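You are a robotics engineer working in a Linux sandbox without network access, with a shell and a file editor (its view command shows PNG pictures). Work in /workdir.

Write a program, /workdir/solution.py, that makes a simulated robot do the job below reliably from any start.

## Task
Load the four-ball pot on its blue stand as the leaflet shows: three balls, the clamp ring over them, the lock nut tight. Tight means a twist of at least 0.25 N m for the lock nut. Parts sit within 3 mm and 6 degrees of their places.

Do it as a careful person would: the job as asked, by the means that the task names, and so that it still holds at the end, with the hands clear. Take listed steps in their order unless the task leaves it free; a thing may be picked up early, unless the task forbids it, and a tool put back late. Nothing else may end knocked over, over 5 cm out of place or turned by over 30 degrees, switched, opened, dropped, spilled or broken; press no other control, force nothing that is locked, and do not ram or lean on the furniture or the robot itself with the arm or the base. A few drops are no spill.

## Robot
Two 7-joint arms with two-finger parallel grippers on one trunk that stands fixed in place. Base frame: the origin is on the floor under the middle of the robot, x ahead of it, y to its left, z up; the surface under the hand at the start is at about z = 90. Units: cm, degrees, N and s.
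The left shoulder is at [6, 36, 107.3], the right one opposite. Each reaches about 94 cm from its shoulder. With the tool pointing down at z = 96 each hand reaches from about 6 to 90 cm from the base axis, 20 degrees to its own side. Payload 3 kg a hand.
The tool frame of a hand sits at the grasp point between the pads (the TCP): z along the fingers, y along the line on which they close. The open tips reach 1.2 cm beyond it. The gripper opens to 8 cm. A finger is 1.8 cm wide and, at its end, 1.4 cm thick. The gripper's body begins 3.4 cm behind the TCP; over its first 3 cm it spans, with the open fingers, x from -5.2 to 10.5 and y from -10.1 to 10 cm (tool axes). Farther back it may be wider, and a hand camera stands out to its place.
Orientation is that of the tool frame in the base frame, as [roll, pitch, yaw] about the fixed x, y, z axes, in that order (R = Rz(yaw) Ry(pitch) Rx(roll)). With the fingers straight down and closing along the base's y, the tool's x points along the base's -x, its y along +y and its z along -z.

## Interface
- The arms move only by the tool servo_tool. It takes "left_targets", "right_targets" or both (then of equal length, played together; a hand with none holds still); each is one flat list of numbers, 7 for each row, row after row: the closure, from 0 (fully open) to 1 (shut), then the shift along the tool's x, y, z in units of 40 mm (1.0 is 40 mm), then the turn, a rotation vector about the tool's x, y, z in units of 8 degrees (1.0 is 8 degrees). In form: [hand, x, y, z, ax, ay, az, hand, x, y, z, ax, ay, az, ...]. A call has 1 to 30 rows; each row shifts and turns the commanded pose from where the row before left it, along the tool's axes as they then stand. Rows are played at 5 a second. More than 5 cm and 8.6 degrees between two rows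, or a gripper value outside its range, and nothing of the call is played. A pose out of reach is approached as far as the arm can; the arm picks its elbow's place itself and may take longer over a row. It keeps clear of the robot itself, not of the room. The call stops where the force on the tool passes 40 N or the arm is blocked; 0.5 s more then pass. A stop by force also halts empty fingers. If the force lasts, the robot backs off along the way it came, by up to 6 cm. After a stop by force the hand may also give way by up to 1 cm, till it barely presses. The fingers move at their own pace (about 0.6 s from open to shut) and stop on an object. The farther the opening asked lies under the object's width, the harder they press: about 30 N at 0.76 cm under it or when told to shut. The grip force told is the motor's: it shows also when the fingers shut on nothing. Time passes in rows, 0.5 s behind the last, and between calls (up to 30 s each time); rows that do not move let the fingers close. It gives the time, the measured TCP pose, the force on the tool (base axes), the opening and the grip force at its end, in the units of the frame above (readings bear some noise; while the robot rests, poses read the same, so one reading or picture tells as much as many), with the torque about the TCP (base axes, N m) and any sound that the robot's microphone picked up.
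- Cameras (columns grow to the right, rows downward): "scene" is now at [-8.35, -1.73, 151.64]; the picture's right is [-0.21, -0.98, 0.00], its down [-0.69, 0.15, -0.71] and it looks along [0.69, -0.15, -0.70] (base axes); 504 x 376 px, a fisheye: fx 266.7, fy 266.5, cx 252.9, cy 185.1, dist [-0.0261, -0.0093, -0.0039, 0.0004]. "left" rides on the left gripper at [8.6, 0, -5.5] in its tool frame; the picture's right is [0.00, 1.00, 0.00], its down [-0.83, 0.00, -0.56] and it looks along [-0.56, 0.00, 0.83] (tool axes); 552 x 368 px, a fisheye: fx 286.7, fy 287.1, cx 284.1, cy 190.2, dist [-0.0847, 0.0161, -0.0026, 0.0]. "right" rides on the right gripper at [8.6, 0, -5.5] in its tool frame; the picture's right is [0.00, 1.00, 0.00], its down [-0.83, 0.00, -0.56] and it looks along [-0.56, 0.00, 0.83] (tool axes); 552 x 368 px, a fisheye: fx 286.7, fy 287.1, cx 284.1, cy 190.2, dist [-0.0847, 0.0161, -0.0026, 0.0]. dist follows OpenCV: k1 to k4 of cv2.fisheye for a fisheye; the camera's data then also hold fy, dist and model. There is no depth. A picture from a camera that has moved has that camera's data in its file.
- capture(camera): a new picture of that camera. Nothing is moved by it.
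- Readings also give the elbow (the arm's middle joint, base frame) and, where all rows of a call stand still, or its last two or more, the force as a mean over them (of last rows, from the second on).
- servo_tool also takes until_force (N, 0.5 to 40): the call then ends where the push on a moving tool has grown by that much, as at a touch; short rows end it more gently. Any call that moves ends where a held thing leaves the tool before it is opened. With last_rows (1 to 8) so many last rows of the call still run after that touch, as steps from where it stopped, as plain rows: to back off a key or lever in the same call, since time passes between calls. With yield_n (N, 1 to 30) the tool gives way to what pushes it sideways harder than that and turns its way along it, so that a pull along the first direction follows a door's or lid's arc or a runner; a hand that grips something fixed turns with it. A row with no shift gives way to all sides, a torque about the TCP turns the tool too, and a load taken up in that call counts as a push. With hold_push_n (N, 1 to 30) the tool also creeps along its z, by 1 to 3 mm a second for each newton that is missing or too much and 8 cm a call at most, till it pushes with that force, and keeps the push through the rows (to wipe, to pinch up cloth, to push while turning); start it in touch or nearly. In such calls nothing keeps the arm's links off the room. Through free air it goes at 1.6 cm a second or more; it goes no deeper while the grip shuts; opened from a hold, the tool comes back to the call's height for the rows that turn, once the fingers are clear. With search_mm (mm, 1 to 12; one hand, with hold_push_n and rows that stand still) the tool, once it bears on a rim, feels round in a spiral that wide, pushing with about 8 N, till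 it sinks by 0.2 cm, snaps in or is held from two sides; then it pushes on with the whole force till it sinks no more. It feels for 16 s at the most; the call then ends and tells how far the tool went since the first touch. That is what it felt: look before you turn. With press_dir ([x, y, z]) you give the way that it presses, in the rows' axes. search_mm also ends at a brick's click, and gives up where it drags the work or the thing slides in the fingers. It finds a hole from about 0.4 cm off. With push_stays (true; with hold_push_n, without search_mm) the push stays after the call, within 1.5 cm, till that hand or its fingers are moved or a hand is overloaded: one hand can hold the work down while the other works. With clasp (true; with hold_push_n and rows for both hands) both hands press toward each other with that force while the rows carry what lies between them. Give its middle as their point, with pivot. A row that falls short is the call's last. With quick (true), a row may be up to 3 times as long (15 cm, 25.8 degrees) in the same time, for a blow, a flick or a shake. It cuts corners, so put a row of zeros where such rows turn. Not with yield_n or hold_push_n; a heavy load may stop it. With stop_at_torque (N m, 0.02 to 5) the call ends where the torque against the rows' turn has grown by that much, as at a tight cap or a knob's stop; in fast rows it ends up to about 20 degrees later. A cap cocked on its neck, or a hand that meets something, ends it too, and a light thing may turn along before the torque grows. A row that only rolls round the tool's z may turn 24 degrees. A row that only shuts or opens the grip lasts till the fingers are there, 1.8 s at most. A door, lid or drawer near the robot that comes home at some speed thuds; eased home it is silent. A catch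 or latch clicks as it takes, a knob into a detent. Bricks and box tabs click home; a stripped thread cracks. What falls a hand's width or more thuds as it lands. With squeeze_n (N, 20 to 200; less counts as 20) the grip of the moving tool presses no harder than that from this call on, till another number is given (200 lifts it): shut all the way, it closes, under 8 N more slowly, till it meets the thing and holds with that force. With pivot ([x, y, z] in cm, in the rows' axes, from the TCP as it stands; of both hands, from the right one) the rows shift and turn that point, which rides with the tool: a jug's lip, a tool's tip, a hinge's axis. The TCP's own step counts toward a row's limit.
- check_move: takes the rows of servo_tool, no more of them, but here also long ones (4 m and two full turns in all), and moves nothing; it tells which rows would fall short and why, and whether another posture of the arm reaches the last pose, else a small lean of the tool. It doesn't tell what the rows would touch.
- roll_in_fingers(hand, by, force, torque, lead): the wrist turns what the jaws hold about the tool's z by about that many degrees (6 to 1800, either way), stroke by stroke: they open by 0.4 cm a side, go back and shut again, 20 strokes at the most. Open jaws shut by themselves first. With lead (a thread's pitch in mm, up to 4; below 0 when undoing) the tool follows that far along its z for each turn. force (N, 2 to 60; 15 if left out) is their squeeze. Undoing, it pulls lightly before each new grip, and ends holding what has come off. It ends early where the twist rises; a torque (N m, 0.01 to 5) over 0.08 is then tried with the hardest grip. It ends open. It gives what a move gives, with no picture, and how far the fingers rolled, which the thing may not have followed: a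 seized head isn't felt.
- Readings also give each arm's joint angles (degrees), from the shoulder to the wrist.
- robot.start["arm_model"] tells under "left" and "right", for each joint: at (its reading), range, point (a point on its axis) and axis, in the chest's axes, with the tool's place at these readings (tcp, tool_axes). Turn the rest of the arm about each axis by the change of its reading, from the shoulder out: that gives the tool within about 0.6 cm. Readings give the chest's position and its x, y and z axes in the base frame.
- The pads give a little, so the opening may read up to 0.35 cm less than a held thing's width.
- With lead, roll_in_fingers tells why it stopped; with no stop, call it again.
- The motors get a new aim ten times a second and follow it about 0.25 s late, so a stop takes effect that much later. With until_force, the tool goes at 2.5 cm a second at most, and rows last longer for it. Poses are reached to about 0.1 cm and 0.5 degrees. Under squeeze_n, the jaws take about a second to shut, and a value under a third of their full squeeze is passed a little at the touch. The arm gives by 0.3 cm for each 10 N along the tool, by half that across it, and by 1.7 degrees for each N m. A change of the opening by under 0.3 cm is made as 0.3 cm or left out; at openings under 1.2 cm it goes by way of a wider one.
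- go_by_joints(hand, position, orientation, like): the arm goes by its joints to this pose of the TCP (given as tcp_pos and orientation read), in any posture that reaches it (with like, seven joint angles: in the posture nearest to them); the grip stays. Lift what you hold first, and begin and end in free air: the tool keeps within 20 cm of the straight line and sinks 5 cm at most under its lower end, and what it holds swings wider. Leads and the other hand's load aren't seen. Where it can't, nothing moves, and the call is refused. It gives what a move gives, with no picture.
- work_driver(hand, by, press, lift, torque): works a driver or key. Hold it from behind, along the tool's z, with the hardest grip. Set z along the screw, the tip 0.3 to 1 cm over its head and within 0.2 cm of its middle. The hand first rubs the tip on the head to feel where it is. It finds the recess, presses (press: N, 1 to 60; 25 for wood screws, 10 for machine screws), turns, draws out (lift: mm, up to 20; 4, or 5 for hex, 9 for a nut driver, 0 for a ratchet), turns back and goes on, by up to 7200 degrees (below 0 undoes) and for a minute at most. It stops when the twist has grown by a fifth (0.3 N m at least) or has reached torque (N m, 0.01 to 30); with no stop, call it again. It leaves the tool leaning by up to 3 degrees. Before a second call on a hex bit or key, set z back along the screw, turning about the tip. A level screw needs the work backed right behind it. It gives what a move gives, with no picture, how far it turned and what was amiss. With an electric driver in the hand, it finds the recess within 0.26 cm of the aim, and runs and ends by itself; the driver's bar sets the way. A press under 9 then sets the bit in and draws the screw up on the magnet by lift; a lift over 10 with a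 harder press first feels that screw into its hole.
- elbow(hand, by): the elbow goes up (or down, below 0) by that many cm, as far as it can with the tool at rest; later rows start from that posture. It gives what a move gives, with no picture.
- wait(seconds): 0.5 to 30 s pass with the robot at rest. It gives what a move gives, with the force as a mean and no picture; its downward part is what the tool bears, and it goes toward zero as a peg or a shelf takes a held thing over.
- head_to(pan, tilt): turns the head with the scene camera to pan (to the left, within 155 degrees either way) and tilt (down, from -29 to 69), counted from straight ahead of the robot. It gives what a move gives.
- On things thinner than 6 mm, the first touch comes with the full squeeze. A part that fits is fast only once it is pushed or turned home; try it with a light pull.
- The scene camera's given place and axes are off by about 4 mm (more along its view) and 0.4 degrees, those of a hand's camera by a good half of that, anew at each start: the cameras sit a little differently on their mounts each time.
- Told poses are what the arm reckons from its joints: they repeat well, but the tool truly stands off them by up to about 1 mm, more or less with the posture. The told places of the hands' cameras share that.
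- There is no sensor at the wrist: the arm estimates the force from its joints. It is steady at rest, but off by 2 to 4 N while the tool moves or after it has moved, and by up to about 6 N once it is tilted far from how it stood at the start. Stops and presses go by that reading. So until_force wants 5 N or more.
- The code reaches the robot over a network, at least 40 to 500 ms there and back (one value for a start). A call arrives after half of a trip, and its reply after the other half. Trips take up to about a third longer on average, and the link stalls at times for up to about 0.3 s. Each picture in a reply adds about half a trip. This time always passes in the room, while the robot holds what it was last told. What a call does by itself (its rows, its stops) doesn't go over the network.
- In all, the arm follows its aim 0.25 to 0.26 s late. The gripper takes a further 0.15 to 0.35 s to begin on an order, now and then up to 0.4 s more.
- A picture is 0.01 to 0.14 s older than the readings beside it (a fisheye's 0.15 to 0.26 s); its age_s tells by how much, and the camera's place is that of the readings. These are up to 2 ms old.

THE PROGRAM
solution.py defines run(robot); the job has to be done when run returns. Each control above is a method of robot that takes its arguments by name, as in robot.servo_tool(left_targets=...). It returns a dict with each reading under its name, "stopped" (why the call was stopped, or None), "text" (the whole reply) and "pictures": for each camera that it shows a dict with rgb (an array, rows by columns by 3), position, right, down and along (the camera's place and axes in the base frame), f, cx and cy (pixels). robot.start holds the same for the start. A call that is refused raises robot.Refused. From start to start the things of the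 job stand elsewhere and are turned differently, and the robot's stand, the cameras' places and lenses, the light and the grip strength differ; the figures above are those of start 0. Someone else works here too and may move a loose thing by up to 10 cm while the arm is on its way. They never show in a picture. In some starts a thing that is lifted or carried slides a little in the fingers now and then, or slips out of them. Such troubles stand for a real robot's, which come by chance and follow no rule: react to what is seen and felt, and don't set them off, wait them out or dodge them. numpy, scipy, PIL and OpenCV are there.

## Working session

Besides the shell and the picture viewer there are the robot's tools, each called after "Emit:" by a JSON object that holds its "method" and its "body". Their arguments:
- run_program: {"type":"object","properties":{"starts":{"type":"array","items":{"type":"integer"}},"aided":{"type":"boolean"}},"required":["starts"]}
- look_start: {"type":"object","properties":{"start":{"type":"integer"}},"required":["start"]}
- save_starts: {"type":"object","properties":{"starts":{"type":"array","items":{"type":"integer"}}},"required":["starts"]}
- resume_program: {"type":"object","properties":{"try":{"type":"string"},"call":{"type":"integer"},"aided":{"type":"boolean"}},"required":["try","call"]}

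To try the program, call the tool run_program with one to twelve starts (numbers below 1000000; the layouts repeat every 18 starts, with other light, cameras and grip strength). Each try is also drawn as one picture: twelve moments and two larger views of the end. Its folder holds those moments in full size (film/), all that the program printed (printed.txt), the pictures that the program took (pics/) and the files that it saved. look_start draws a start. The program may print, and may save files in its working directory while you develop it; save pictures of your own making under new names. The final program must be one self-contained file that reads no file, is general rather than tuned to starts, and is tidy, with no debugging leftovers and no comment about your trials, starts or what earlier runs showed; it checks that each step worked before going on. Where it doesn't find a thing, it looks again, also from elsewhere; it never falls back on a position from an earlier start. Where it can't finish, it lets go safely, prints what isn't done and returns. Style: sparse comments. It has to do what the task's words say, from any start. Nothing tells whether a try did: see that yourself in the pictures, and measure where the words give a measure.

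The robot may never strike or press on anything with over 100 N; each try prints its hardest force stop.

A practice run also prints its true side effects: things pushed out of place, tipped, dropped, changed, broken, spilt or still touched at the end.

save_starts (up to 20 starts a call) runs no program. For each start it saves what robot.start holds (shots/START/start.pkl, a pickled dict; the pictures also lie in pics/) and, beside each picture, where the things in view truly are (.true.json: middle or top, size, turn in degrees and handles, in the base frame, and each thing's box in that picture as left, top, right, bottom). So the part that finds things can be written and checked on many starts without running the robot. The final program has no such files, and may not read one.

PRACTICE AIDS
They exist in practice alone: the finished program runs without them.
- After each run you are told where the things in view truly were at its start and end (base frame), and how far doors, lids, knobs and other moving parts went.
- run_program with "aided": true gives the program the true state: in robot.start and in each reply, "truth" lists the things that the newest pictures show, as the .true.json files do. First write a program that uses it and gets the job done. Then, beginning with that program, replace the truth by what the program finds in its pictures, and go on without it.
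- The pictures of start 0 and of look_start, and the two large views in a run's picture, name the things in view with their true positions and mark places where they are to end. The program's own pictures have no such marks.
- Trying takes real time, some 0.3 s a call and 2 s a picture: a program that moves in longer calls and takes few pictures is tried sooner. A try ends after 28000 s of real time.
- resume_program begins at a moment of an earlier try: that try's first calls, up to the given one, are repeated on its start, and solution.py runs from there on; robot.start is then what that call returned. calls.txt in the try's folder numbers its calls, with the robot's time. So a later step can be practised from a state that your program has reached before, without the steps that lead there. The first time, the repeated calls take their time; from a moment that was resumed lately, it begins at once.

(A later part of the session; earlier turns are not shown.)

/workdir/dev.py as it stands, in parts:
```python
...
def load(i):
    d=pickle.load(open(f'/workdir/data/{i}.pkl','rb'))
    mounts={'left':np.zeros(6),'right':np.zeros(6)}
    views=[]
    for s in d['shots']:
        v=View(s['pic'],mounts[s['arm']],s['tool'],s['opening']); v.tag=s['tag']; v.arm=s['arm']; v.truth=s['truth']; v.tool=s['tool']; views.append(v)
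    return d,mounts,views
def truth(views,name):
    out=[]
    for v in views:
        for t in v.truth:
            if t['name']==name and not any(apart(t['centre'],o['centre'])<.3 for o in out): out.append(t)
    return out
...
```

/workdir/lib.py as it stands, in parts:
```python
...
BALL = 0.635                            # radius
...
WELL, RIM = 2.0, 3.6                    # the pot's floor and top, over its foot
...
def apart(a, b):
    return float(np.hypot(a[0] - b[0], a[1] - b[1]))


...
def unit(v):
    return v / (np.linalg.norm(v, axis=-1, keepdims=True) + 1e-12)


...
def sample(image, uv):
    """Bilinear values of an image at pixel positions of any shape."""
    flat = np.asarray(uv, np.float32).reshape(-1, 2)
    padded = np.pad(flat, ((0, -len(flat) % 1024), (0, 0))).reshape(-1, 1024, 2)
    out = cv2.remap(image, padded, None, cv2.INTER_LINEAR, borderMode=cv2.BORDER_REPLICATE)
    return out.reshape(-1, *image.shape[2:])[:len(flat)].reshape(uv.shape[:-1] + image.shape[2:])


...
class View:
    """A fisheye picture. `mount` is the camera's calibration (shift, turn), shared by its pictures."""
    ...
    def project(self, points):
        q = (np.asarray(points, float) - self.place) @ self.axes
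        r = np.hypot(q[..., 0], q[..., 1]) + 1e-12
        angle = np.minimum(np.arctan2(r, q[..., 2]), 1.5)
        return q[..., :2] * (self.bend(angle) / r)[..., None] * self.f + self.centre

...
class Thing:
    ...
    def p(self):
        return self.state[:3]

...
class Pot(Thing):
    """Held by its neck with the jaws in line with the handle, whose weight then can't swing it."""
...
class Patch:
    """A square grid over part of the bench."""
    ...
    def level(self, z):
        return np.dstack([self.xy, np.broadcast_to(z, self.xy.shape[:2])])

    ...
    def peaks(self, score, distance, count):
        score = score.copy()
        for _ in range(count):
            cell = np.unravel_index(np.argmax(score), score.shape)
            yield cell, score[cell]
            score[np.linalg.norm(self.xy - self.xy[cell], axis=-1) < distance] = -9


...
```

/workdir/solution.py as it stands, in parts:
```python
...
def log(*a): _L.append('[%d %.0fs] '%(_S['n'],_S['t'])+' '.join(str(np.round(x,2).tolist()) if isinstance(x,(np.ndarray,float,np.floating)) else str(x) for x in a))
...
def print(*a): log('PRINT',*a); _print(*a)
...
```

View /workdir/v/a.png

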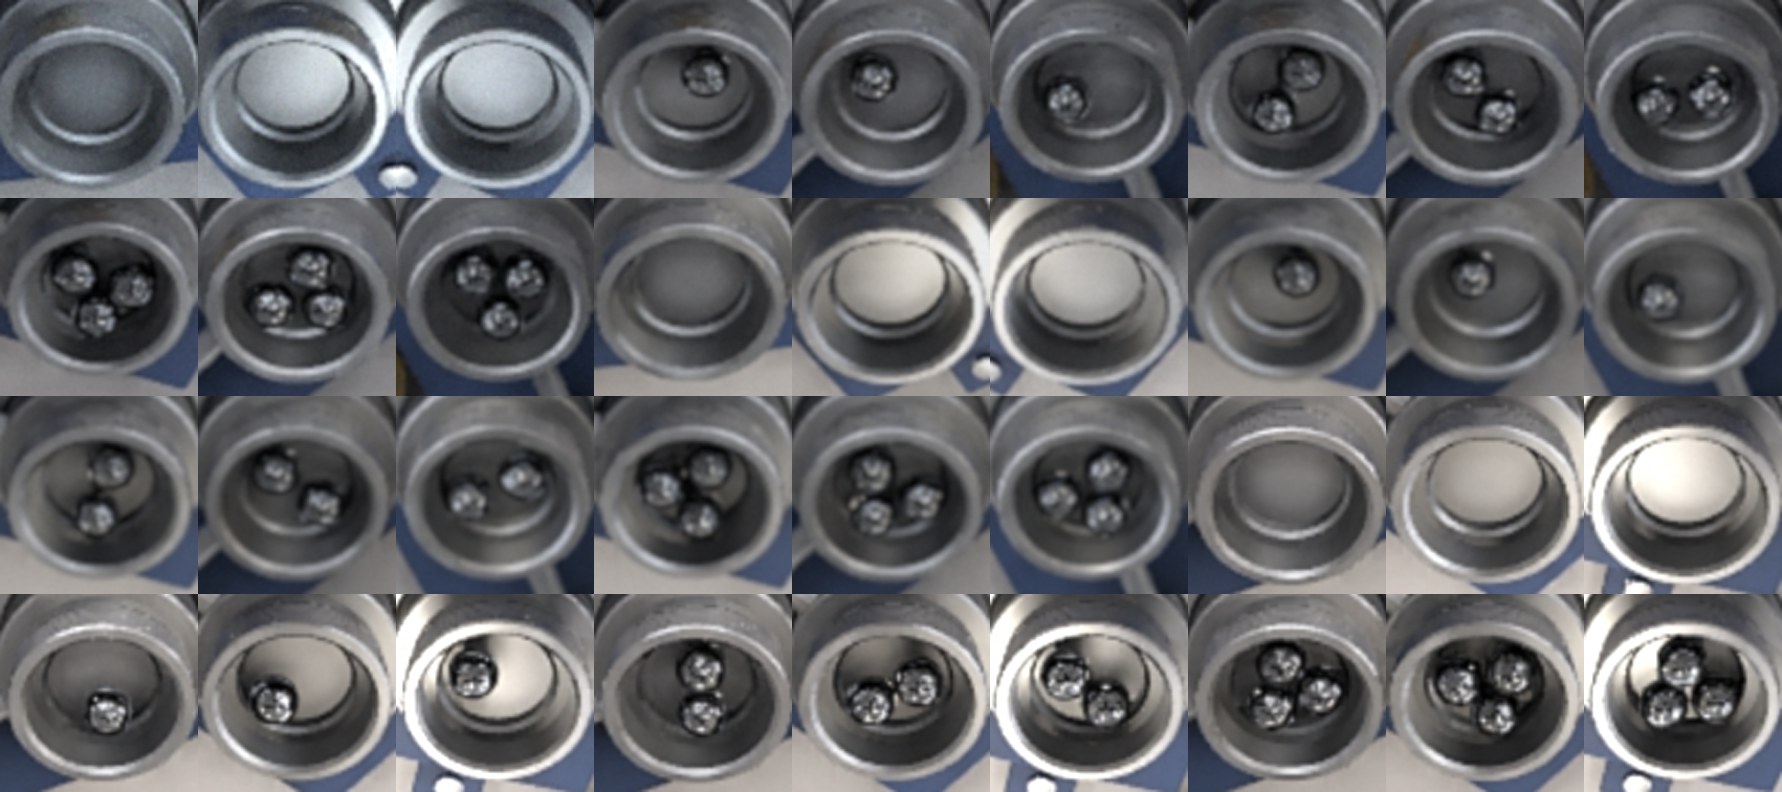

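```bash
cd /workdir; cat > t21.py <<'EOF'
from dev import *
def halo(view, centres, radius):
    """Log brightness round points, as seen from the camera."""
    ray=view.place-centres
    px=view.f.mean()/np.linalg.norm(ray,axis=-1)
    a=unit(np.cross(ray,[1.0,0.3,0.0])); b=unit(np.cross(ray,a))
    ang=np.linspace(0,2*np.pi,16,endpoint=False)
    pts=centres[...,None,:]+radius*(a[...,None,:]*np.cos(ang)[:,None]+b[...,None,:]*np.sin(ang)[:,None])
    return sample(np.log(view.grey+0.05),view.project(pts))
def score(pot,views,mode):
    patch = Patch(pot.p - 1.1, pot.p + 1.11, 0.05)
    c=patch.level(pot.p[2]+WELL+BALL)
    out=[]
    for v in views:
        core=np.concatenate([halo(v,c,r) for r in (0.12,0.24,0.36)],-1)
        rim=np.min([halo(v,c,r) for r in (0.47,0.54,0.61)],0)
        if mode==0: s=core.mean(-1)-rim.mean(-1)
        if mode==1: s=core.mean(-1)-np.percentile(rim,75,axis=-1)
        if mode==2: s=np.minimum(core.mean(-1)-np.percentile(rim,70,axis=-1),2.5*core.std(-1))
        out.append(s)
    s=np.mean(out,0)*(np.linalg.norm(patch.xy - pot.p[:2], axis=-1) < 1.05)
    return [(patch.xy[cell], value) for cell, value in patch.peaks(s, 1.1, 3)]
W=pickle.load(open('data/wells.pkl','rb'))
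res={m:([],[],[]) for m in range(3)}
for f,k,st,vs in W:
    V=[]
    for s in vs:
        v=View(s['pic'],s['mount'],s['tool'],s['opening']); v.truth=s['truth']; V.append(v)
    pot=Pot(st[:3],st[3])
    T=[np.array(t['centre'])[:2] for t in truth(V,'test ball') if apart(t['centre'],pot.p)<2]
    for m in range(3):
        o=score(pot,V,m)
        res[m][0].extend(v for _,v in o[:k]); res[m][1].extend(v for _,v in o[k:]); res[m][2].extend(min(apart(p,t) for t in T) for p,_ in o[:k])
for m in res: print(m,'true',np.sort(res[m][0])[[0,1,2,3,10,30]].round(2),'false',np.sort(res[m][1])[::-1][:6].round(2),'err',np.sort(res[m][2])[::-1][[0,1,2,30]].round(2))
EOF
python3 t21.py
```

```text
0 true [0.47 0.55 0.56 0.57 0.71 0.83] false [0.51 0.41 0.39 0.38 0.36 0.36] err [0.26 0.26 0.25 0.15]
1 true [0.12 0.2  0.23 0.24 0.39 0.52] false [0.25 0.11 0.11 0.09 0.09 0.09] err [0.29 0.26 0.26 0.15]
2 true [0.19 0.28 0.28 0.29 0.44 0.58] false [0.29 0.17 0.16 0.12 0.12 0.09] err [0.33 0.24 0.23 0.14]
```

```bash
cd /workdir; cat > t22.py <<'EOF'
from dev import *
def halo(view, centres, radii):
    ray=view.place-centres
    a=unit(np.cross(ray,[1.0,0.3,0.0])); b=unit(np.cross(ray,a))
    ang=np.linspace(0,2*np.pi,16,endpoint=False)
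    ring=(a[...,None,:]*np.cos(ang)[:,None]+b[...,None,:]*np.sin(ang)[:,None])
    L=np.log(view.grey+0.05)
    return np.array([sample(L,view.project(centres[...,None,:]+r*ring)) for r in radii])
W=pickle.load(open('data/wells.pkl','rb'))
radii=np.arange(0.06,0.8,0.06)
D=[]
for f,k,st,vs in W:
    V=[]
    for s in vs:
        v=View(s['pic'],s['mount'],s['tool'],s['opening']); v.truth=s['truth']; V.append(v)
    pot=Pot(st[:3],st[3])
    patch = Patch(pot.p - 1.1, pot.p + 1.11, 0.07)
    c=patch.level(pot.p[2]+WELL+BALL)
    D.append((f,k,patch.xy,np.linalg.norm(patch.xy - pot.p[:2], axis=-1),np.array([halo(v,c,radii) for v in V]).astype(np.float16)))
pickle.dump(D,open('data/halos.pkl','wb'))
EOF
python3 t22.py; cat > t23.py <<'EOF'
from dev import *
D=pickle.load(open('data/halos.pkl','rb'))
radii=np.arange(0.06,0.8,0.06)
def peaks(xy,s):
    s=s.copy(); o=[]
    for _ in range(3):
        c=np.unravel_index(np.argmax(s),s.shape); o.append((c,s[c])); s[np.linalg.norm(xy-xy[c],axis=-1)<1.1]=-9
    return o
def ev(name,fn,show=False):
    T=[];F=[];prof=[]
    for f,k,xy,r,H in D:
        H=H.astype(np.float32); o=peaks(xy,fn(H)*(r<1.05))
        T+=[(round(float(v),2),f,k) for _,v in o[:k]]; F+=[(round(float(v),2),f,k) for _,v in o[k:]]
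        prof+=[H[:,:,c[0],c[1]].mean((0,2))-H[:,:5,c[0],c[1]].mean() for c,_ in o[:k]]
    T.sort(); F.sort(reverse=True)
    print(name,'T',[t[0] for t in T[:5]],T[len(T)//2][0],'F',[t[0] for t in F[:5]],T[0][1:],F[0][1:],'ratio %.2f'%(T[0][0]/F[0][0]))
    if show: print(np.mean(prof,0).round(2))
core=lambda H:H[:,1:6].mean((1,4)); std=lambda H:H[:,1:6].std((1,4)); rim=lambda H:H[:,7:10].min(1)
ev('a',lambda H:(core(H)-rim(H).mean(-1)).mean(0),True)
ev('prod',lambda H:(np.maximum(core(H)-rim(H).mean(-1),0)*std(H)).mean(0))
ev('prodmed',lambda H:(np.maximum(core(H)-np.median(rim(H),-1),0)*std(H)).mean(0))
ev('prod70',lambda H:(np.maximum(core(H)-np.percentile(rim(H),70,axis=-1),0)*std(H)).mean(0))
ev('min70',lambda H:(core(H)-np.percentile(rim(H),70,axis=-1)).min(0))
# each ray: brightest inside minus darkest at the rim
ray=lambda H:H[:,2:7].max(1)-rim(H)
for q in (10,25,50):
    ev('ray%d'%q,lambda H:np.percentile(ray(H),q,axis=-1).mean(0))
    ev('rayall%d'%q,lambda H:np.percentile(np.moveaxis(ray(H),0,-1).reshape(*H.shape[2:4],-1),q,axis=-1))
ray2=lambda H:H[:,2:7].mean(1)-rim(H)
for q in (10,25,50): ev('raym%d'%q,lambda H:np.percentile(ray2(H),q,axis=-1).mean(0))
EOF
python3 t23.py
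```

```text
a T [0.44, 0.52, 0.56, 0.57, 0.58] 0.83 F [0.49, 0.42, 0.4, 0.36, 0.36] ('013_start0', 1) ('016_start9', 2) ratio 0.90
[ 0.09  0.09  0.05 -0.05 -0.17 -0.33 -0.5  -0.64 -0.7  -0.67 -0.59 -0.5
 -0.43]
prod T [0.2, 0.2, 0.21, 0.22, 0.22] 0.34 F [0.15, 0.11, 0.09, 0.09, 0.08] ('013_start0', 1) ('016_start9', 2) ratio 1.33
prodmed T [0.16, 0.19, 0.2, 0.21, 0.21] 0.35 F [0.16, 0.14, 0.13, 0.12, 0.11] ('013_start0', 1) ('016_start9', 1) ratio 1.00
prod70 T [0.09, 0.11, 0.11, 0.12, 0.12] 0.24 F [0.1, 0.06, 0.06, 0.04, 0.03] ('013_start0', 1) ('016_start9', 2) ratio 0.90
min70 T [0.07, 0.07, 0.09, 0.17, 0.17] 0.43 F [0.09, 0.07, 0.07, 0.07, 0.06] ('013_start0', 1) ('016_start5', 1) ratio 0.78
ray10 T [0.22, 0.29, 0.33, 0.34, 0.36] 0.54 F [0.09, 0.09, 0.08, 0.08, 0.06] ('013_start0', 1) ('016_start9', 2) ratio 2.44
rayall10 T [0.16, 0.27, 0.28, 0.29, 0.33] 0.49 F [0.09, 0.08, 0.07, 0.07, 0.07] ('013_start0', 1) ('016_start6', 2) ratio 1.78
ray25 T [0.42, 0.45, 0.51, 0.51, 0.52] 0.75 F [0.34, 0.18, 0.14, 0.14, 0.13] ('013_start0', 1) ('016_start9', 2) ratio 1.24
rayall25 T [0.4, 0.46, 0.47, 0.49, 0.51] 0.73 F [0.28, 0.14, 0.14, 0.13, 0.12] ('013_start0', 1) ('016_start9', 2) ratio 1.43
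ray50 T [0.66, 0.67, 0.73, 0.74, 0.76] 1.05 F [0.55, 0.43, 0.41, 0.37, 0.36] ('016_start13', 1) ('016_start9', 2) ratio 1.20
rayall50 T [0.63, 0.69, 0.71, 0.73, 0.74] 1.08 F [0.49, 0.4, 0.36, 0.31, 0.3] ('016_start13', 1) ('016_start9', 2) ratio 1.29
raym10 T [-0.0, 0.03, 0.03, 0.04, 0.05] 0.25 F [0.05, 0.05, 0.05, 0.05, 0.04] ('016_start13', 2) ('017_start5', 1) ratio -0.00
raym25 T [0.05, 0.16, 0.17, 0.19, 0.23] 0.45 F [0.13, 0.12, 0.1, 0.09, 0.09] ('013_start0', 1) ('016_start9', 2) ratio 0.38
raym50 T [0.35, 0.42, 0.46, 0.46, 0.49] 0.7 F [0.38, 0.32, 0.27, 0.26, 0.25] ('013_start0', 1) ('016_start9', 2) ratio 0.92
```

```bash
cd /workdir && ls && cat mk.sh && wc -l src/* && cat src/a_head.py src/b_view.py
```

```text
ba0.py
ba1.py
ba2.py
ba3.py
cam.py
data
dev.py
dims.py
dims2.py
final.py
lg.sh
lib.py
mk.sh
mont.py
pics
runs
shots
solution.py
src
start0
t1.py
t10.py
t11.py
t12.py
t13.py
t14.py
t15.py
t16.py
t17.py
t18.py
t19.py
t2.py
t20.py
t21.py
t22.py
t23.py
t3.py
t4.py
t5.py
t6.py
t7.py
t8.py
t9.py
v
#!/bin/sh
cd /workdir; cat src/[a-z]_*.py > final.py; cat final.py src/hooks.txt $@ > solution.py; python3 -c "import solution"
   65 src/a_head.py
  120 src/b_view.py
  422 src/c_shapes.py
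   57 src/collect_main.py
  152 src/d_arm.py
  102 src/e_plan.py
   42 src/explore_base.py
  372 src/f_job.py
   70 src/hooks.txt
   44 src/x_exp1.txt
   44 src/x_exp2.txt
   12 src/x_main.txt
 1502 total
"""Loads the four-ball pot on its stand: pot, three balls, clamp ring, lock nut.

Lengths are in cm and angles in degrees. Parts are found by colour and measured by fitting
their edges to the pictures of the hand cameras, which are calibrated on the stand.
"""
from itertools import islice, product

import cv2
import numpy as np
from scipy import ndimage
from scipy.optimize import least_squares
from scipy.spatial.transform import Rotation

TABLE = 90.0
BALL = 0.635                            # radius
PLATE = 1.2                             # height of the stand's plate
WELL, RIM = 2.0, 3.6                    # the pot's floor and top, over its foot
RING_HOME = 2.5                         # the clamp ring's foot over the pot's
NUT_HOME = 3.0                          # the tight nut's foot over the pot's
TWIST = 0.45                            # N m, for the lock nut
TIP = 1.2                               # the finger tips' reach beyond the TCP
HOVER = 5.5                             # the hand's height over a grasp while it takes a last look
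RELEASE = 1.0                           # how far the jaws open to let go
CAMERA = np.array([8.6, 0.0, -5.5])     # in the tool frame
UP = np.array([0.0, 0.0, 1.0])
MOVES = np.diag([3.0, 3.0, 1.0, 20.0, 6.0, 6.0])  # likely changes of x, y, z, yaw and tilt
FLIP = np.diag([-1.0, 1.0, -1.0])       # the tool's axes with the fingers straight down


class Mishap(Exception):
    """A step went wrong; it may work after a new look."""


def rot(vector):
    return Rotation.from_rotvec(vector, degrees=True).as_matrix()


def spin(yaw):
    return rot([0.0, 0.0, yaw])


def heading(angle):
    return np.array([np.cos(np.radians(angle)), np.sin(np.radians(angle))])


def bearing(v):
    return np.degrees(np.arctan2(v[1], v[0]))


def wrap(angle):
    return (angle + 180.0) % 360.0 - 180.0


def apart(a, b):
    return float(np.hypot(a[0] - b[0], a[1] - b[1]))


def at(xy, z):
    return np.array([xy[0], xy[1], z], float)


def unit(v):
    return v / (np.linalg.norm(v, axis=-1, keepdims=True) + 1e-12)


# ---------------------------------------------------------------- pictures

def sample(image, uv):
    """Bilinear values of an image at pixel positions of any shape."""
    flat = np.asarray(uv, np.float32).reshape(-1, 2)
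    padded = np.pad(flat, ((0, -len(flat) % 1024), (0, 0))).reshape(-1, 1024, 2)
    out = cv2.remap(image, padded, None, cv2.INTER_LINEAR, borderMode=cv2.BORDER_REPLICATE)
    return out.reshape(-1, *image.shape[2:])[:len(flat)].reshape(uv.shape[:-1] + image.shape[2:])


def box(lo, hi, counts=(2, 2, 2)):
    axes = [np.linspace(a, b, n) for a, b, n in zip(lo, hi, counts)]
    return np.stack(np.meshgrid(*axes, indexing='ij'), -1).reshape(-1, 3)


class View:
    """A fisheye picture. `mount` is the camera's calibration (shift, turn), shared by its pictures."""

    def __init__(self, picture, mount, tool, opening):
        self.mount = mount
        self.told_place = np.array(picture['position'], float)
        u, _, vt = np.linalg.svd(np.array([picture[k] for k in ('right', 'down', 'along')], float).T)
        self.told_axes = u @ vt
        self.f = np.array([picture['f'], picture.get('fy', picture['f'])])
        self.centre = np.array([picture['cx'], picture['cy']])
        self.dist = np.array(picture['dist'], float)
        self.rgb = np.ascontiguousarray(picture['rgb'][..., :3])
        self.valid = self.free_pixels(tool, opening)
        colour = self.rgb.astype(np.float32)
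        colour = cv2.GaussianBlur(colour / self.bench_colour(colour), (0, 0), 0.6)
        red, green, blue = cv2.split(colour)
        self.grey = np.minimum(colour.mean(2), 1.3)
        self.blue = blue - red
        self.gold = (red + green) / 2 - blue
        self.vivid = np.clip(np.ptp(colour, axis=2) / (self.grey + 0.1) / 0.3 - 1, 0, 1)
        self.cues = self.colour_cues()

    @property
    def place(self):
        return self.told_place + self.told_axes @ self.mount[:3]

    @property
    def axes(self):
        return self.told_axes @ rot(self.mount[3:])

    def bend(self, angle):
        return angle * (1 + angle ** 2 * np.polyval(self.dist[::-1], angle ** 2))

    def project(self, points):
        q = (np.asarray(points, float) - self.place) @ self.axes
        r = np.hypot(q[..., 0], q[..., 1]) + 1e-12
        angle = np.minimum(np.arctan2(r, q[..., 2]), 1.5)
        return q[..., :2] * (self.bend(angle) / r)[..., None] * self.f + self.centre

    def ray(self, uv):
        m = (np.asarray(uv, float) - self.centre) / self.f
        d = np.hypot(m[..., 0], m[..., 1]) + 1e-12
        angles = np.linspace(0, 1.5, 400)
        angle = np.interp(d, self.bend(angles), angles)
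        q = np.concatenate([m * (np.sin(angle) / d)[..., None], np.cos(angle)[..., None]], -1)
        return q @ self.axes.T

    def on_level(self, uv, z):
        ray = self.ray(uv)
        return self.place + ray * ((z - self.place[2]) / np.minimum(ray[..., 2], -1e-3))[..., None]

    def sees(self, uv):
        h, w = self.valid.shape
        u, v = np.round(uv[..., 0]).astype(int), np.round(uv[..., 1]).astype(int)
        return self.valid[np.clip(v, 0, h - 1), np.clip(u, 0, w - 1)]

    def free_pixels(self, tool, opening):
        """Pixels inside the lens's circle that the camera's own hand doesn't cover."""
        dark = cv2.blur(self.rgb.max(2), (5, 5)) < 12
        labels, _ = ndimage.label(dark)
        corners = labels[[0, 0, -1, -1], [0, -1, 0, -1]]
        hidden = cv2.dilate(np.isin(labels, corners[corners > 0]).astype(np.uint8), np.ones((13, 13), np.uint8))
        hidden[:2] = hidden[-2:] = hidden[:, :2] = hidden[:, -2:] = 1
        half = opening / 2
        blocks = [((-3.0, y, -6.0), (2.0, y + 3.0, -3.4)) for y in np.arange(-10.5, 10, 3.0)]
        for side in (-1, 1):
            blocks.append(((-1.0, side * half, -1.2), (1.0, side * (half + 1.6), 1.2)))
            blocks.append(((-1.3, side * (half + 0.6), -3.6), (1.3, side * (half + 3.0), -0.6)))
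        return (hidden == 0) & self.uncovered([tool[0] + box(lo, hi, (2, 5, 2)) @ tool[1].T for lo, hi in blocks], 3)

    def colour_cues(self):
        """How much each pixel looks like each kind of surface, about 0 to 1."""
        tint = cv2.GaussianBlur(self.gold / (self.grey + 0.1), (0, 0), 0.8)
        blue, brass = np.clip(-tint / 0.2 - 0.7, 0, 1), np.clip(tint / 0.2 - 1, 0, 1)
        plain = (1 - blue) * (1 - brass)
        black = np.clip((0.45 - self.grey) / 0.2, 0, 1) * plain
        busy = self.texture()[0]
        return dict(blue=blue, brass=brass, black=black, busy=busy, steel=busy * plain,
                    cream=np.clip(tint / 0.1, -0.7, 1.5) * plain)

    def texture(self, shown=1.0):
        """Edges of any kind, and speckle: edges in all directions at once, as on a chrome ball."""
        dx, dy = np.array(np.gradient(np.log(self.grey + 0.1))) * shown / 0.06
        xx, xy, yy = (cv2.GaussianBlur(m.astype(np.float32), (0, 0), 2.0) for m in (dx * dx, dx * dy, dy * dy))
        least = np.maximum((xx + yy) / 2 - np.hypot((xx - yy) / 2, xy), 0)
        return np.minimum(np.sqrt(xx + yy), 1.0), np.minimum(np.sqrt(least), 2.0)

    def uncovered(self, hulls, margin=2):
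        """Pixels that show none of the given convex solids."""
        covered = np.zeros(self.rgb.shape[:2], np.uint8)
        for points in hulls:
            points = points[(points - self.place) @ self.axes[:, 2] > 1.0]
            if len(points):
                cv2.fillConvexPoly(covered, cv2.convexHull(self.project(points).round().astype(np.int32)), 1)
        return cv2.dilate(covered, np.ones((2 * margin + 1,) * 2, np.uint8)) == 0

    def bench_colour(self, colour):
        uv = np.stack(np.meshgrid(np.arange(0, colour.shape[1], 4), np.arange(0, colour.shape[0], 4)), -1)
        spot = self.on_level(uv, TABLE)
        bench = self.sees(uv) & (abs(spot[..., 0] - 57) < 22) & (abs(spot[..., 1]) < 48)
        values = colour[::4, ::4][bench if bench.sum() > 200 else self.sees(uv)]
        level = values.mean(1)
        return np.median(values[level >= np.percentile(level, 35)], axis=0) + 1
```

```bash
cd /workdir && cat src/c_shapes.py
```

```text
# ---------------------------------------------------------------- things

def circle(radius, height, centre=(0.0, 0.0), count=48):
    """Edge points as rows of place, tangent and outward direction."""
    angle = np.linspace(0, 2 * np.pi, count, endpoint=False)
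    out = np.stack([np.cos(angle), np.sin(angle), 0 * angle], 1)
    return np.stack([at(centre, height) + radius * out, np.cross(UP, out), out], 1)


def line(a, b, out, count=10):
    points = np.linspace(a, b, count)
    return np.stack([points, 0 * points + unit(points[-1] - points[0]), 0 * points + out], 1)


def facing(edge, eye, least=0.0):
    return np.einsum('ij,ij->i', unit((eye - edge[:, 0])[:, :2]), edge[:, 2, :2]) > least


def near_side(edge, eye, least=0.0):
    return edge[facing(edge, eye, least)]


def far_side(edge, eye, least=0.0):
    return edge[~facing(edge, eye, least)]


def rod_sides(start, end, radius, height, eye):
    side = unit(np.cross([1.0, 0.0, 0.0], eye - height * UP))
    return np.concatenate([line([start, 0, height] + s * radius, [end, 0, height] + s * radius, s, 8)
                           for s in (side, -side)])


class Thing:
    """A rigid thing, with `p` in its foot.

    width: between the jaws; hold: the TCP's height over the foot; deck: the height of a flat top.
    discs: (x, y, inner radius, outer radius, top); slabs: (from x, to x, half width, top).
    patterns(points): (cue, its height, where the cue is high, where it is low).
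    edges(eye): (edge points, channel, 1 where the channel is higher inside, -1 where lower, 0 for either).
    """
    discs = slabs = ()
    deck = 0.0
    moves = MOVES[:2]
    yaws = (0.0,)

    def __init__(self, p, yaw=0.0, tilt=(0.0, 0.0)):
        self.state = np.array([*p, yaw, *tilt], float)
        self.support = 0.0

    @property
    def p(self):
        return self.state[:3]

    @property
    def yaw(self):
        return self.state[3]

    @property
    def R(self):
        return rot([*self.state[4:], 0.0]) @ spin(self.yaw)

    def to_base(self, points):
        return np.asarray(points, float) @ self.R.T + self.p

    def to_own(self, points):
        return (points - self.p) @ self.R

    def columns(self, points):
        """For each solid: the level distance of points from it, their height over its top, and that top."""
        x, y, z = np.moveaxis(self.to_own(points), -1, 0)
        for cx, cy, inner, outer, top in self.discs:
            r = np.hypot(x - cx, y - cy)
            yield (np.maximum(r - outer, inner - r) if inner else r - outer), z - top, top
        for start, end, half, top in self.slabs:
            yield np.maximum(np.maximum(start - x, x - end), abs(y) - half), z - top, top

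    def beside(self, points):
        return np.min([level for level, _, _ in self.columns(points)], 0)

    def gap(self, points, floor=0.0):
        """The distance of points from those solids that rise above the floor."""
        return np.min([np.maximum(level, over) + 99.0 * (self.p[2] + top < floor + 0.05)
                       for level, over, top in self.columns(points)], 0)

    def underside(self):
        discs = [circle(r, 0.0, (x, y), 16)[:, 0] for x, y, _, outer, _ in self.discs[:1] for r in (outer, outer / 2)]
        slabs = [box((start, -half, 0.7), (end, half, 0.7), (9, 2, 1)) for start, end, half, _ in self.slabs]
        return np.concatenate(discs + slabs)

    def hulls(self):
        """Convex solids that hide what lies behind them and can't carry a ball."""
        discs = [np.concatenate([circle(outer, z, (x, y), 16)[:, 0] for z in (0.0, top)])
                 for x, y, inner, outer, top in self.discs if not inner]
        slabs = [box((start, -half, 0.7), (end, half, top), (4, 2, 2)) for start, end, half, top in self.slabs]
        return [self.to_base(points) for points in discs + ([] if self.deck else slabs)]

    def masks(self, points):
        gap = self.beside(points)
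        return gap < -0.1, (gap > 0.5) & (gap < 1.6)


class Stand(Thing):
    name, deck = 'stand', PLATE
    moves, yaws = MOVES[[0, 1, 3]], range(-180, 180, 5)
    pins, screws = ((7.0, -0.92), (7.0, 0.92)), ((-6.2, 0.0), (10.7, 0.0))
    discs = ((0, 0, 2.88, 3.5, 1.8), *((*pin, 0, 0.42, 3.85) for pin in pins), *((*s, 0, 0.48, 0.7) for s in screws))
    slabs = ((-5.0, 9.5, 4.5, PLATE), (-7.2, 11.7, 1.25, 0.4))

    def patterns(self, points):
        inside, around = self.masks(points)
        seat = abs(np.linalg.norm(points - self.p, axis=-1) - 3.2) < 0.3
        return [('blue', PLATE, inside & ~seat, around | seat)]

    def edges(self, eye):
        def sides(inset, z):
            return np.concatenate(
                [line([-4.4, s * (4.5 - inset), z], [8.9, s * (4.5 - inset), z], [0, s, 0], 20) for s in (-1, 1)] +
                [line([x, s * 1.9, z], [x, s * 4.0, z], [np.sign(x), 0, 0], 6)
                 for s in (-1, 1) for x in (inset - 5.0, 9.5 - inset)])
        return ([(near_side(sides(0.1, 0.0), eye), 'blue', 1), (far_side(sides(0.03, 1.13), eye), 'grey', -1),
                 (circle(3.5, 1.8), 'grey', 1), (circle(2.88, 1.6, count=24), 'grey', -1)] +
                [(circle(0.38, 3.85, pin, 10), 'grey', 1) for pin in self.pins] +
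                [(circle(0.46, 0.7, screw, 10), 'grey', 1) for screw in self.screws])


class Leaflet(Thing):
    """A tent of card; `p` is the middle of its front edge."""
    name = 'leaflet'
    moves, yaws = MOVES[[0, 3]], range(-30, 31, 2)
    slabs = ((-0.3, 19.5, 23.5, 26.5),)

    def hulls(self):
        return [self.to_base([[x, y + dy, z] for x, z in ((-0.3, 0), (4.5, 13), (9.5, 26.5), (19.5, 0)) for dy in (0, 6)])
                for y in np.arange(-24, 24, 6)]

    def gap(self, points, floor=0.0):
        x, y, z = np.moveaxis(self.to_own(points), -1, 0)
        return np.max([0.34 * z - 0.94 * (x + 0.5), abs(y) - 23.5, x - 19.5, z - 27.0], 0)

    def patterns(self, points):
        x, y, _ = np.moveaxis(self.to_own(points), -1, 0)
        inside = (x > 0.4) & (x < 2.5) & (abs(y) < 21)
        return [('cream', 0.0, inside, (abs(x) < 2.5) & (abs(y) < 24) & ~inside),
                ('busy', 0.0, (abs(x - 0.4) < 0.6) & (abs(y) < 21), (abs(x + 1) < 2) & (abs(y) < 25) & (x < -1))]

    def edges(self, eye):
        return [(line([0.4, -20, 0], [0.4, 20, 0], [-1, 0, 0], 50), 'grey', 1)]


class Rest(Thing):
    name, deck = 'ball rest', 1.0
    moves, yaws = MOVES[[0, 1, 3]], range(-90, 90, 5)
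    tees = ((-4.0, 0.0), (0.0, 0.0), (4.0, 0.0))
    discs = tuple((*tee, 0, 0.55, 2.0) for tee in tees)
    slabs = ((-6.25, 6.25, 2.0, 1.0),)

    def patterns(self, points):
        gap = self.beside(points)
        return [('cream', 1.0, *self.masks(points)), ('busy', 1.0, abs(gap) < 0.25, abs(abs(gap) - 1.0) < 0.2)]

    def edges(self, eye):
        sides = [line([-5.8, 2 * s, 1], [5.8, 2 * s, 1], [0, s, 0], 16) for s in (-1, 1)]
        ends = [line([6.25 * s, -1.6, 1], [6.25 * s, 1.6, 1], [s, 0, 0], 8) for s in (-1, 1)]
        return [(np.concatenate(sides + ends), 'grey', 1)]


class Pot(Thing):
    """Held by its neck with the jaws in line with the handle, whose weight then can't swing it."""
    name, width, hold = 'pot', 4.5, 3.5
    moves, yaws = MOVES[[0, 1, 3]], range(-180, 180, 4)
    discs = ((0, 0, 0, 2.8, 2.1), (0, 0, 0, 2.25, 3.6))
    slabs = ((2.7, 8.5, 0.5, 1.9), (8.5, 12.5, 0.68, 2.1))

    def patterns(self, points):
        inside, around = self.masks(points)
        grip = self.to_own(points)[..., 0] > 8.5
        return [('steel', 2.2, inside & ~grip, around & ~grip), ('black', 1.4, inside & grip, around & grip)]

    def edges(self, eye):
        return [(near_side(circle(1.92, 3.6), eye), 'grey', -1), (far_side(circle(1.85, 3.55), eye), 'grey', -1),
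                (near_side(circle(2.24, 3.55), eye, 0.3), 'grey', 1), (far_side(circle(2.24, 3.55), eye), 'grey', 0),
                (near_side(circle(2.7, 2.1), eye, 0.3), 'grey', -1), (near_side(circle(2.82, 2.0), eye, 0.3), 'grey', 1),
                (rod_sides(4.5, 8.0, 0.44, 1.35, eye), 'grey', 0), (rod_sides(8.8, 12.2, 0.66, 1.35, eye), 'grey', -1)]


class Ring(Thing):
    name, width, hold = 'clamp ring', 3.6, 2.6
    discs = ((0, 0, 0, 1.8, 2.1),)

    def patterns(self, points):
        return [('black', 1.2, *self.masks(points))]

    def edges(self, eye):
        return [(near_side(circle(1.77, 0.0), eye), 'grey', -1), (far_side(circle(1.77, 2.1), eye), 'grey', -1)]


class Nut(Thing):
    name, width, hold = 'lock nut', 5.6, 1.6
    discs = ((0, 0, 0, 2.8, 2.1),)

    def patterns(self, points):
        return [('brass', 1.2, *self.masks(points))]

    def edges(self, eye):
        return [(near_side(circle(2.73, 0.0), eye), 'gold', 1), (far_side(circle(2.75, 2.1), eye), 'gold', 1),
                (near_side(circle(1.19, 2.1), eye), 'grey', -1)]


class Ball(Thing):
    name, width = 'ball', 2 * BALL
    discs = ((0, 0, 0, BALL, 2 * BALL),)


# ---------------------------------------------------------------- measuring

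def edge_pixels(thing, view, edge):
    """Where edge points show in a picture, and their outward normals there."""
    uv, ahead, out = view.project(thing.to_base(edge[:, 0] + 0.01 * np.array([0 * edge[:, 0], edge[:, 1], edge[:, 2]])))
    normal = unit(ahead - uv)[:, ::-1] * [1, -1]
    return uv, normal * np.sign(np.sum(normal * (out - uv), 1))[:, None]


def edge_marks(thing, view, reach):
    """Seeks each edge point of a thing along its normal. Rows: own point, normal, pixel found, strength."""
    offsets = np.arange(-reach - 1.0, reach + 1.01, 0.5)
    marks = [np.zeros((0, 8))]
    for edge, channel, sign in thing.edges(thing.to_own(view.place)):
        if not len(edge):
            continue
        uv, normal = edge_pixels(thing, view, edge)
        track = uv[:, None] + offsets[:, None] * normal[:, None]
        along = normal[:, None, ::-1] * [1, -1]
        values = sum(sample(getattr(view, channel), track + k * along) for k in (-1, 0, 1)) / 3
        fall = values[:, :-2] - values[:, 2:]
        fall = fall * sign if sign else abs(fall)
        best = 1 + np.argmax(fall[:, 1:-1] * np.exp(-0.5 * (offsets[2:-2] / reach) ** 2), 1)
        a, b, c = (fall[np.arange(len(uv)), best + k] for k in (-1, 0, 1))
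        shift = offsets[1 + best] + 0.5 * np.clip(0.5 * (c - a) / np.maximum(2 * b - a - c, 1e-4), -1, 1)
        strength = np.clip((b - 0.008) / 0.03, 0, 1)
        rows = np.column_stack([edge[:, 0], normal, uv + shift[:, None] * normal, strength])
        marks.append(rows[view.sees(track).all(1)])
    return np.concatenate(marks)


def fit(thing, views, reaches=(4, 2, 2), moves=None, mounts=()):
    """Moves a thing, and the given camera mounts, till its edges lie on those in the pictures.

    moves: the changes of the thing's state that may be mixed, one a row, each of a likely size.
    """
    moves = thing.moves if moves is None else moves
    first, first_mounts = thing.state.copy(), np.array(mounts)

    def misses(change):
        thing.state[:] = first + change[:len(moves)] @ moves
        for mount, old, values in zip(mounts, first_mounts, change[len(moves):].reshape(-1, 6)):
            mount[:] = old + 0.35 * values
        return np.concatenate([np.sum((view.project(thing.to_base(m[:, :3])) - m[:, 5:7]) * m[:, 3:5], 1)
                               for view, m in zip(views, marks)])

    thing.support, change = 0.0, np.zeros(len(moves) + 6 * len(mounts))
    for reach in reaches:
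        marks = [edge_marks(thing, view, reach) for view in views]
        strength = np.concatenate([np.zeros((0, 8))] + marks)[:, 7]
        if len(strength) < 12:
            return thing
        change = least_squares(lambda c: np.concatenate([misses(c) * strength, c]), change,
                               loss='cauchy', f_scale=reach / 4, max_nfev=12).x
        miss = misses(change)
    thing.support = float(np.mean(strength * np.exp(-0.5 * (miss / 0.8) ** 2)))
    return thing


def jump_to_edges(thing, views, changes):
    """Makes that change to a thing's state after which the pictures show most of its edges."""
    states = thing.state + changes
    turns = (Rotation.from_rotvec(np.pad(states[:, 4:], ((0, 0), (0, 1))), degrees=True) *
             Rotation.from_rotvec(states[:, 3:4] * UP, degrees=True)).as_matrix()
    score = -0.2 * np.linalg.norm(changes[:, 3:], axis=1)
    for view in views:
        for edge, channel, sign in thing.edges(thing.to_own(view.place)):
            if len(edge):
                _, normal = edge_pixels(thing, view, edge)
                uv = view.project(edge[:, 0] @ turns.transpose(0, 2, 1) + states[:, None, :3])
                image = getattr(view, channel)
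                fall = np.tanh((sample(image, uv - normal) - sample(image, uv + normal)) / 0.08)
                score += np.sum((fall * sign if sign else abs(fall)) * view.sees(uv), 1)
    thing.state[:] = states[np.argmax(score)]


def measure(thing, views, span=1.0, moves=None):
    """Finds a thing's exact place from one that is right within the span."""
    free = thing.moves.any(0)
    jump_to_edges(thing, views, np.pad(box((-span, -span, 0), (span, span, 0), (21, 21, 1)), ((0, 0), (0, 3))) * free)
    if free[3]:
        jump_to_edges(thing, views, np.linspace(-12, 12, 49)[:, None] * np.eye(6)[3])
    return fit(thing, views, (3, 2, 2), moves)


# ---------------------------------------------------------------- finding

class Patch:
    """A square grid over part of the bench."""

    def __init__(self, lo, hi, step):
        self.lo, self.step = np.array(lo[:2], float), step
        self.xy = np.stack(np.meshgrid(*(np.arange(a, b, step) for a, b in zip(lo[:2], hi[:2])), indexing='ij'), -1)

    def level(self, z):
        return np.dstack([self.xy, np.broadcast_to(z, self.xy.shape[:2])])

    def merge(self, views, images, z, part=0.4):
        """Images as they would lie at height z: a quantile over the views that see each cell."""
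        points, layers = self.level(z), [np.full(self.xy.shape[:2], np.nan)]
        for view, image in zip(views, images):
            uv, ray = view.project(points), view.place - points
            near = view.sees(uv) & (np.hypot(ray[..., 0], ray[..., 1]) < 2.0 * ray[..., 2])
            layers.append(np.where(near, sample(image.astype(np.float32), uv), np.nan))
        layers = np.sort(layers, 0)
        index = (np.maximum(np.isfinite(layers).sum(0) - 1, 0) * part).astype(int)
        return np.nan_to_num(np.take_along_axis(layers, index[None], 0)[0]).astype(np.float32)

    def ring_mean(self, image, inner, outer):
        cells = int(outer / self.step)
        r = np.hypot(*np.mgrid[-cells:cells + 1, -cells:cells + 1]) * self.step
        kernel = (r >= inner) & (r <= outer)
        return cv2.filter2D(image, -1, kernel / kernel.sum())

    def peaks(self, score, distance, count):
        score = score.copy()
        for _ in range(count):
            cell = np.unravel_index(np.argmax(score), score.shape)
            yield cell, score[cell]
            score[np.linalg.norm(self.xy - self.xy[cell], axis=-1) < distance] = -9


BENCH = Patch((32, -62), (100, 62), 0.25)


def closest(views, point, count):
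    seeing = [view for view in views if view.sees(view.project(point))]
    return sorted(seeing, key=lambda view: np.linalg.norm(view.place - point))[:count]


def candidates(kind, views, patch, others=()):
    """The likeliest places of a kind of thing, each fitted to its edges, the best first."""
    half = round((26.0 if kind is Leaflet else 14.5 if kind.slabs else 4.5) / patch.step) * patch.step
    around = Patch((-half, -half), (half + patch.step / 2,) * 2, patch.step).level(0.0)
    untaken = np.all([other.beside(patch.level(TABLE)) > 0.3 for other in others], 0)
    cues = [patch.merge(views, [view.cues[name] for view in views], TABLE + z) * untaken
            for name, z, _, _ in kind((0, 0, 0)).patterns(around)]
    scores = [np.mean([cv2.filter2D(cue, -1, high / high.sum() - low / low.sum(), borderType=cv2.BORDER_CONSTANT)
                       for cue, (_, _, high, low) in zip(cues, kind((0, 0, 0), yaw).patterns(around))], 0)
              for yaw in kind.yaws]
    turn, score = np.argmax(scores, 0), np.max(scores, 0)
    found = []
    for cell, value in patch.peaks(score, 3.0, 5):
        if value > max(0.12, 0.6 * score.max()):
            thing = kind(at(patch.xy[cell], TABLE), kind.yaws[turn[cell]])
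            thing.likeness = float(value)
            found.append(measure(thing, closest(views, thing.p + UP, 4)))
    return sorted(found, key=lambda thing: -thing.likeness * min(thing.support, 0.55))


def find_balls(views, patch, things, count=6):
    """Balls on the bench or on a flat thing, the likeliest first."""
    hulls = [hull for thing in things for hull in thing.hulls()]
    shown = [view.uncovered(hulls) & view.valid for view in views]
    speckle = [np.where(s, view.texture(s)[1], np.nan) for view, s in zip(views, shown)]
    decks = [thing for thing in things if thing.deck]
    bare = np.all([thing.beside(patch.level(TABLE)) > 0.7 for thing in things], 0)
    vivid = patch.merge(views, [np.where(s, view.vivid, np.nan) for view, s in zip(views, shown)], TABLE + 0.5, 0.25)
    best, floor = np.zeros((2, *patch.xy.shape[:2]))
    for deck in [None] + decks:
        z = TABLE + (deck.deck if deck else 0.0)
        centres = patch.level(z + BALL)
        room = np.all([thing.gap(centres) > 0.35 for thing in things], 0)
        if deck:
            room &= deck.gap(patch.level(z - 0.1)) < 0.05
        if room.any():
            cue = patch.merge(views, speckle, z + BALL + 0.15, 0.35)
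            score = (patch.ring_mean(cue, 0, 0.45) - 1.5 * patch.ring_mean(cue, 1.1, 1.8)) * room
            floor[score > best] = z
            best = np.maximum(best, score)
    best -= 4 * patch.ring_mean(vivid * bare, 0, 1.8)
    balls = []
    for cell, value in patch.peaks(best, 1.1, count):
        if value > 0.15:
            balls.append(Ball(at(patch.xy[cell], floor[cell])))
            balls[-1].likeness = float(value)
    return balls


def balls_in(pot, views):
    """The balls that lie in the pot's well."""
    patch = Patch(pot.p - 1.0, pot.p + 1.01, 0.05)
    bore = pot.to_base(circle(1.75, 3.6, count=24)[:, 0])
    inside = [~view.uncovered([bore], 0) & view.valid for view in views]
    speckle = patch.merge(views, [np.where(s, view.texture(s)[1], np.nan) for view, s in zip(views, inside)],
                          pot.p[2] + WELL + BALL + 0.2, 0.5)
    score = patch.ring_mean(speckle, 0, 0.3) * (np.linalg.norm(patch.xy - pot.p[:2], axis=-1) < 0.95)
    return [(patch.xy[cell], value) for cell, value in patch.peaks(score, 1.05, 3)]


class Clutter:
    """Whatever else stands on the bench, taken as low or tall blocks."""

    def __init__(self, views, patch, things):
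        hulls = [hull for thing in things for hull in thing.hulls()]
        busy = [np.where(view.uncovered(hulls, 4), view.cues['busy'], np.nan) for view in views]
        mask = np.all([thing.beside(patch.level(TABLE)) > 1.5 for thing in things], 0)
        self.patch, self.blocks = patch, []
        for z, top in ((0.7, 3.0), (4.5, 9.0)):
            mask = ndimage.binary_dilation(mask, iterations=4) if self.blocks else mask
            mask &= patch.merge(views, busy, TABLE + z, 0.2) > 0.4
            mask = ndimage.binary_opening(ndimage.binary_closing(mask, iterations=2), iterations=3)
            distance = ndimage.distance_transform_edt(~mask) * patch.step if mask.any() else 99.0 + mask
            self.blocks.append((distance - 0.5, TABLE + top))

    def gap(self, points, floor=0.0):
        cell = np.clip((points[..., :2] - self.patch.lo) / self.patch.step, 0, np.array(self.patch.xy.shape[:2]) - 1)
        i, j = np.moveaxis(cell.astype(int), -1, 0)
        return np.min([np.maximum(distance[i, j], points[..., 2] - top) for distance, top in self.blocks], 0)
```

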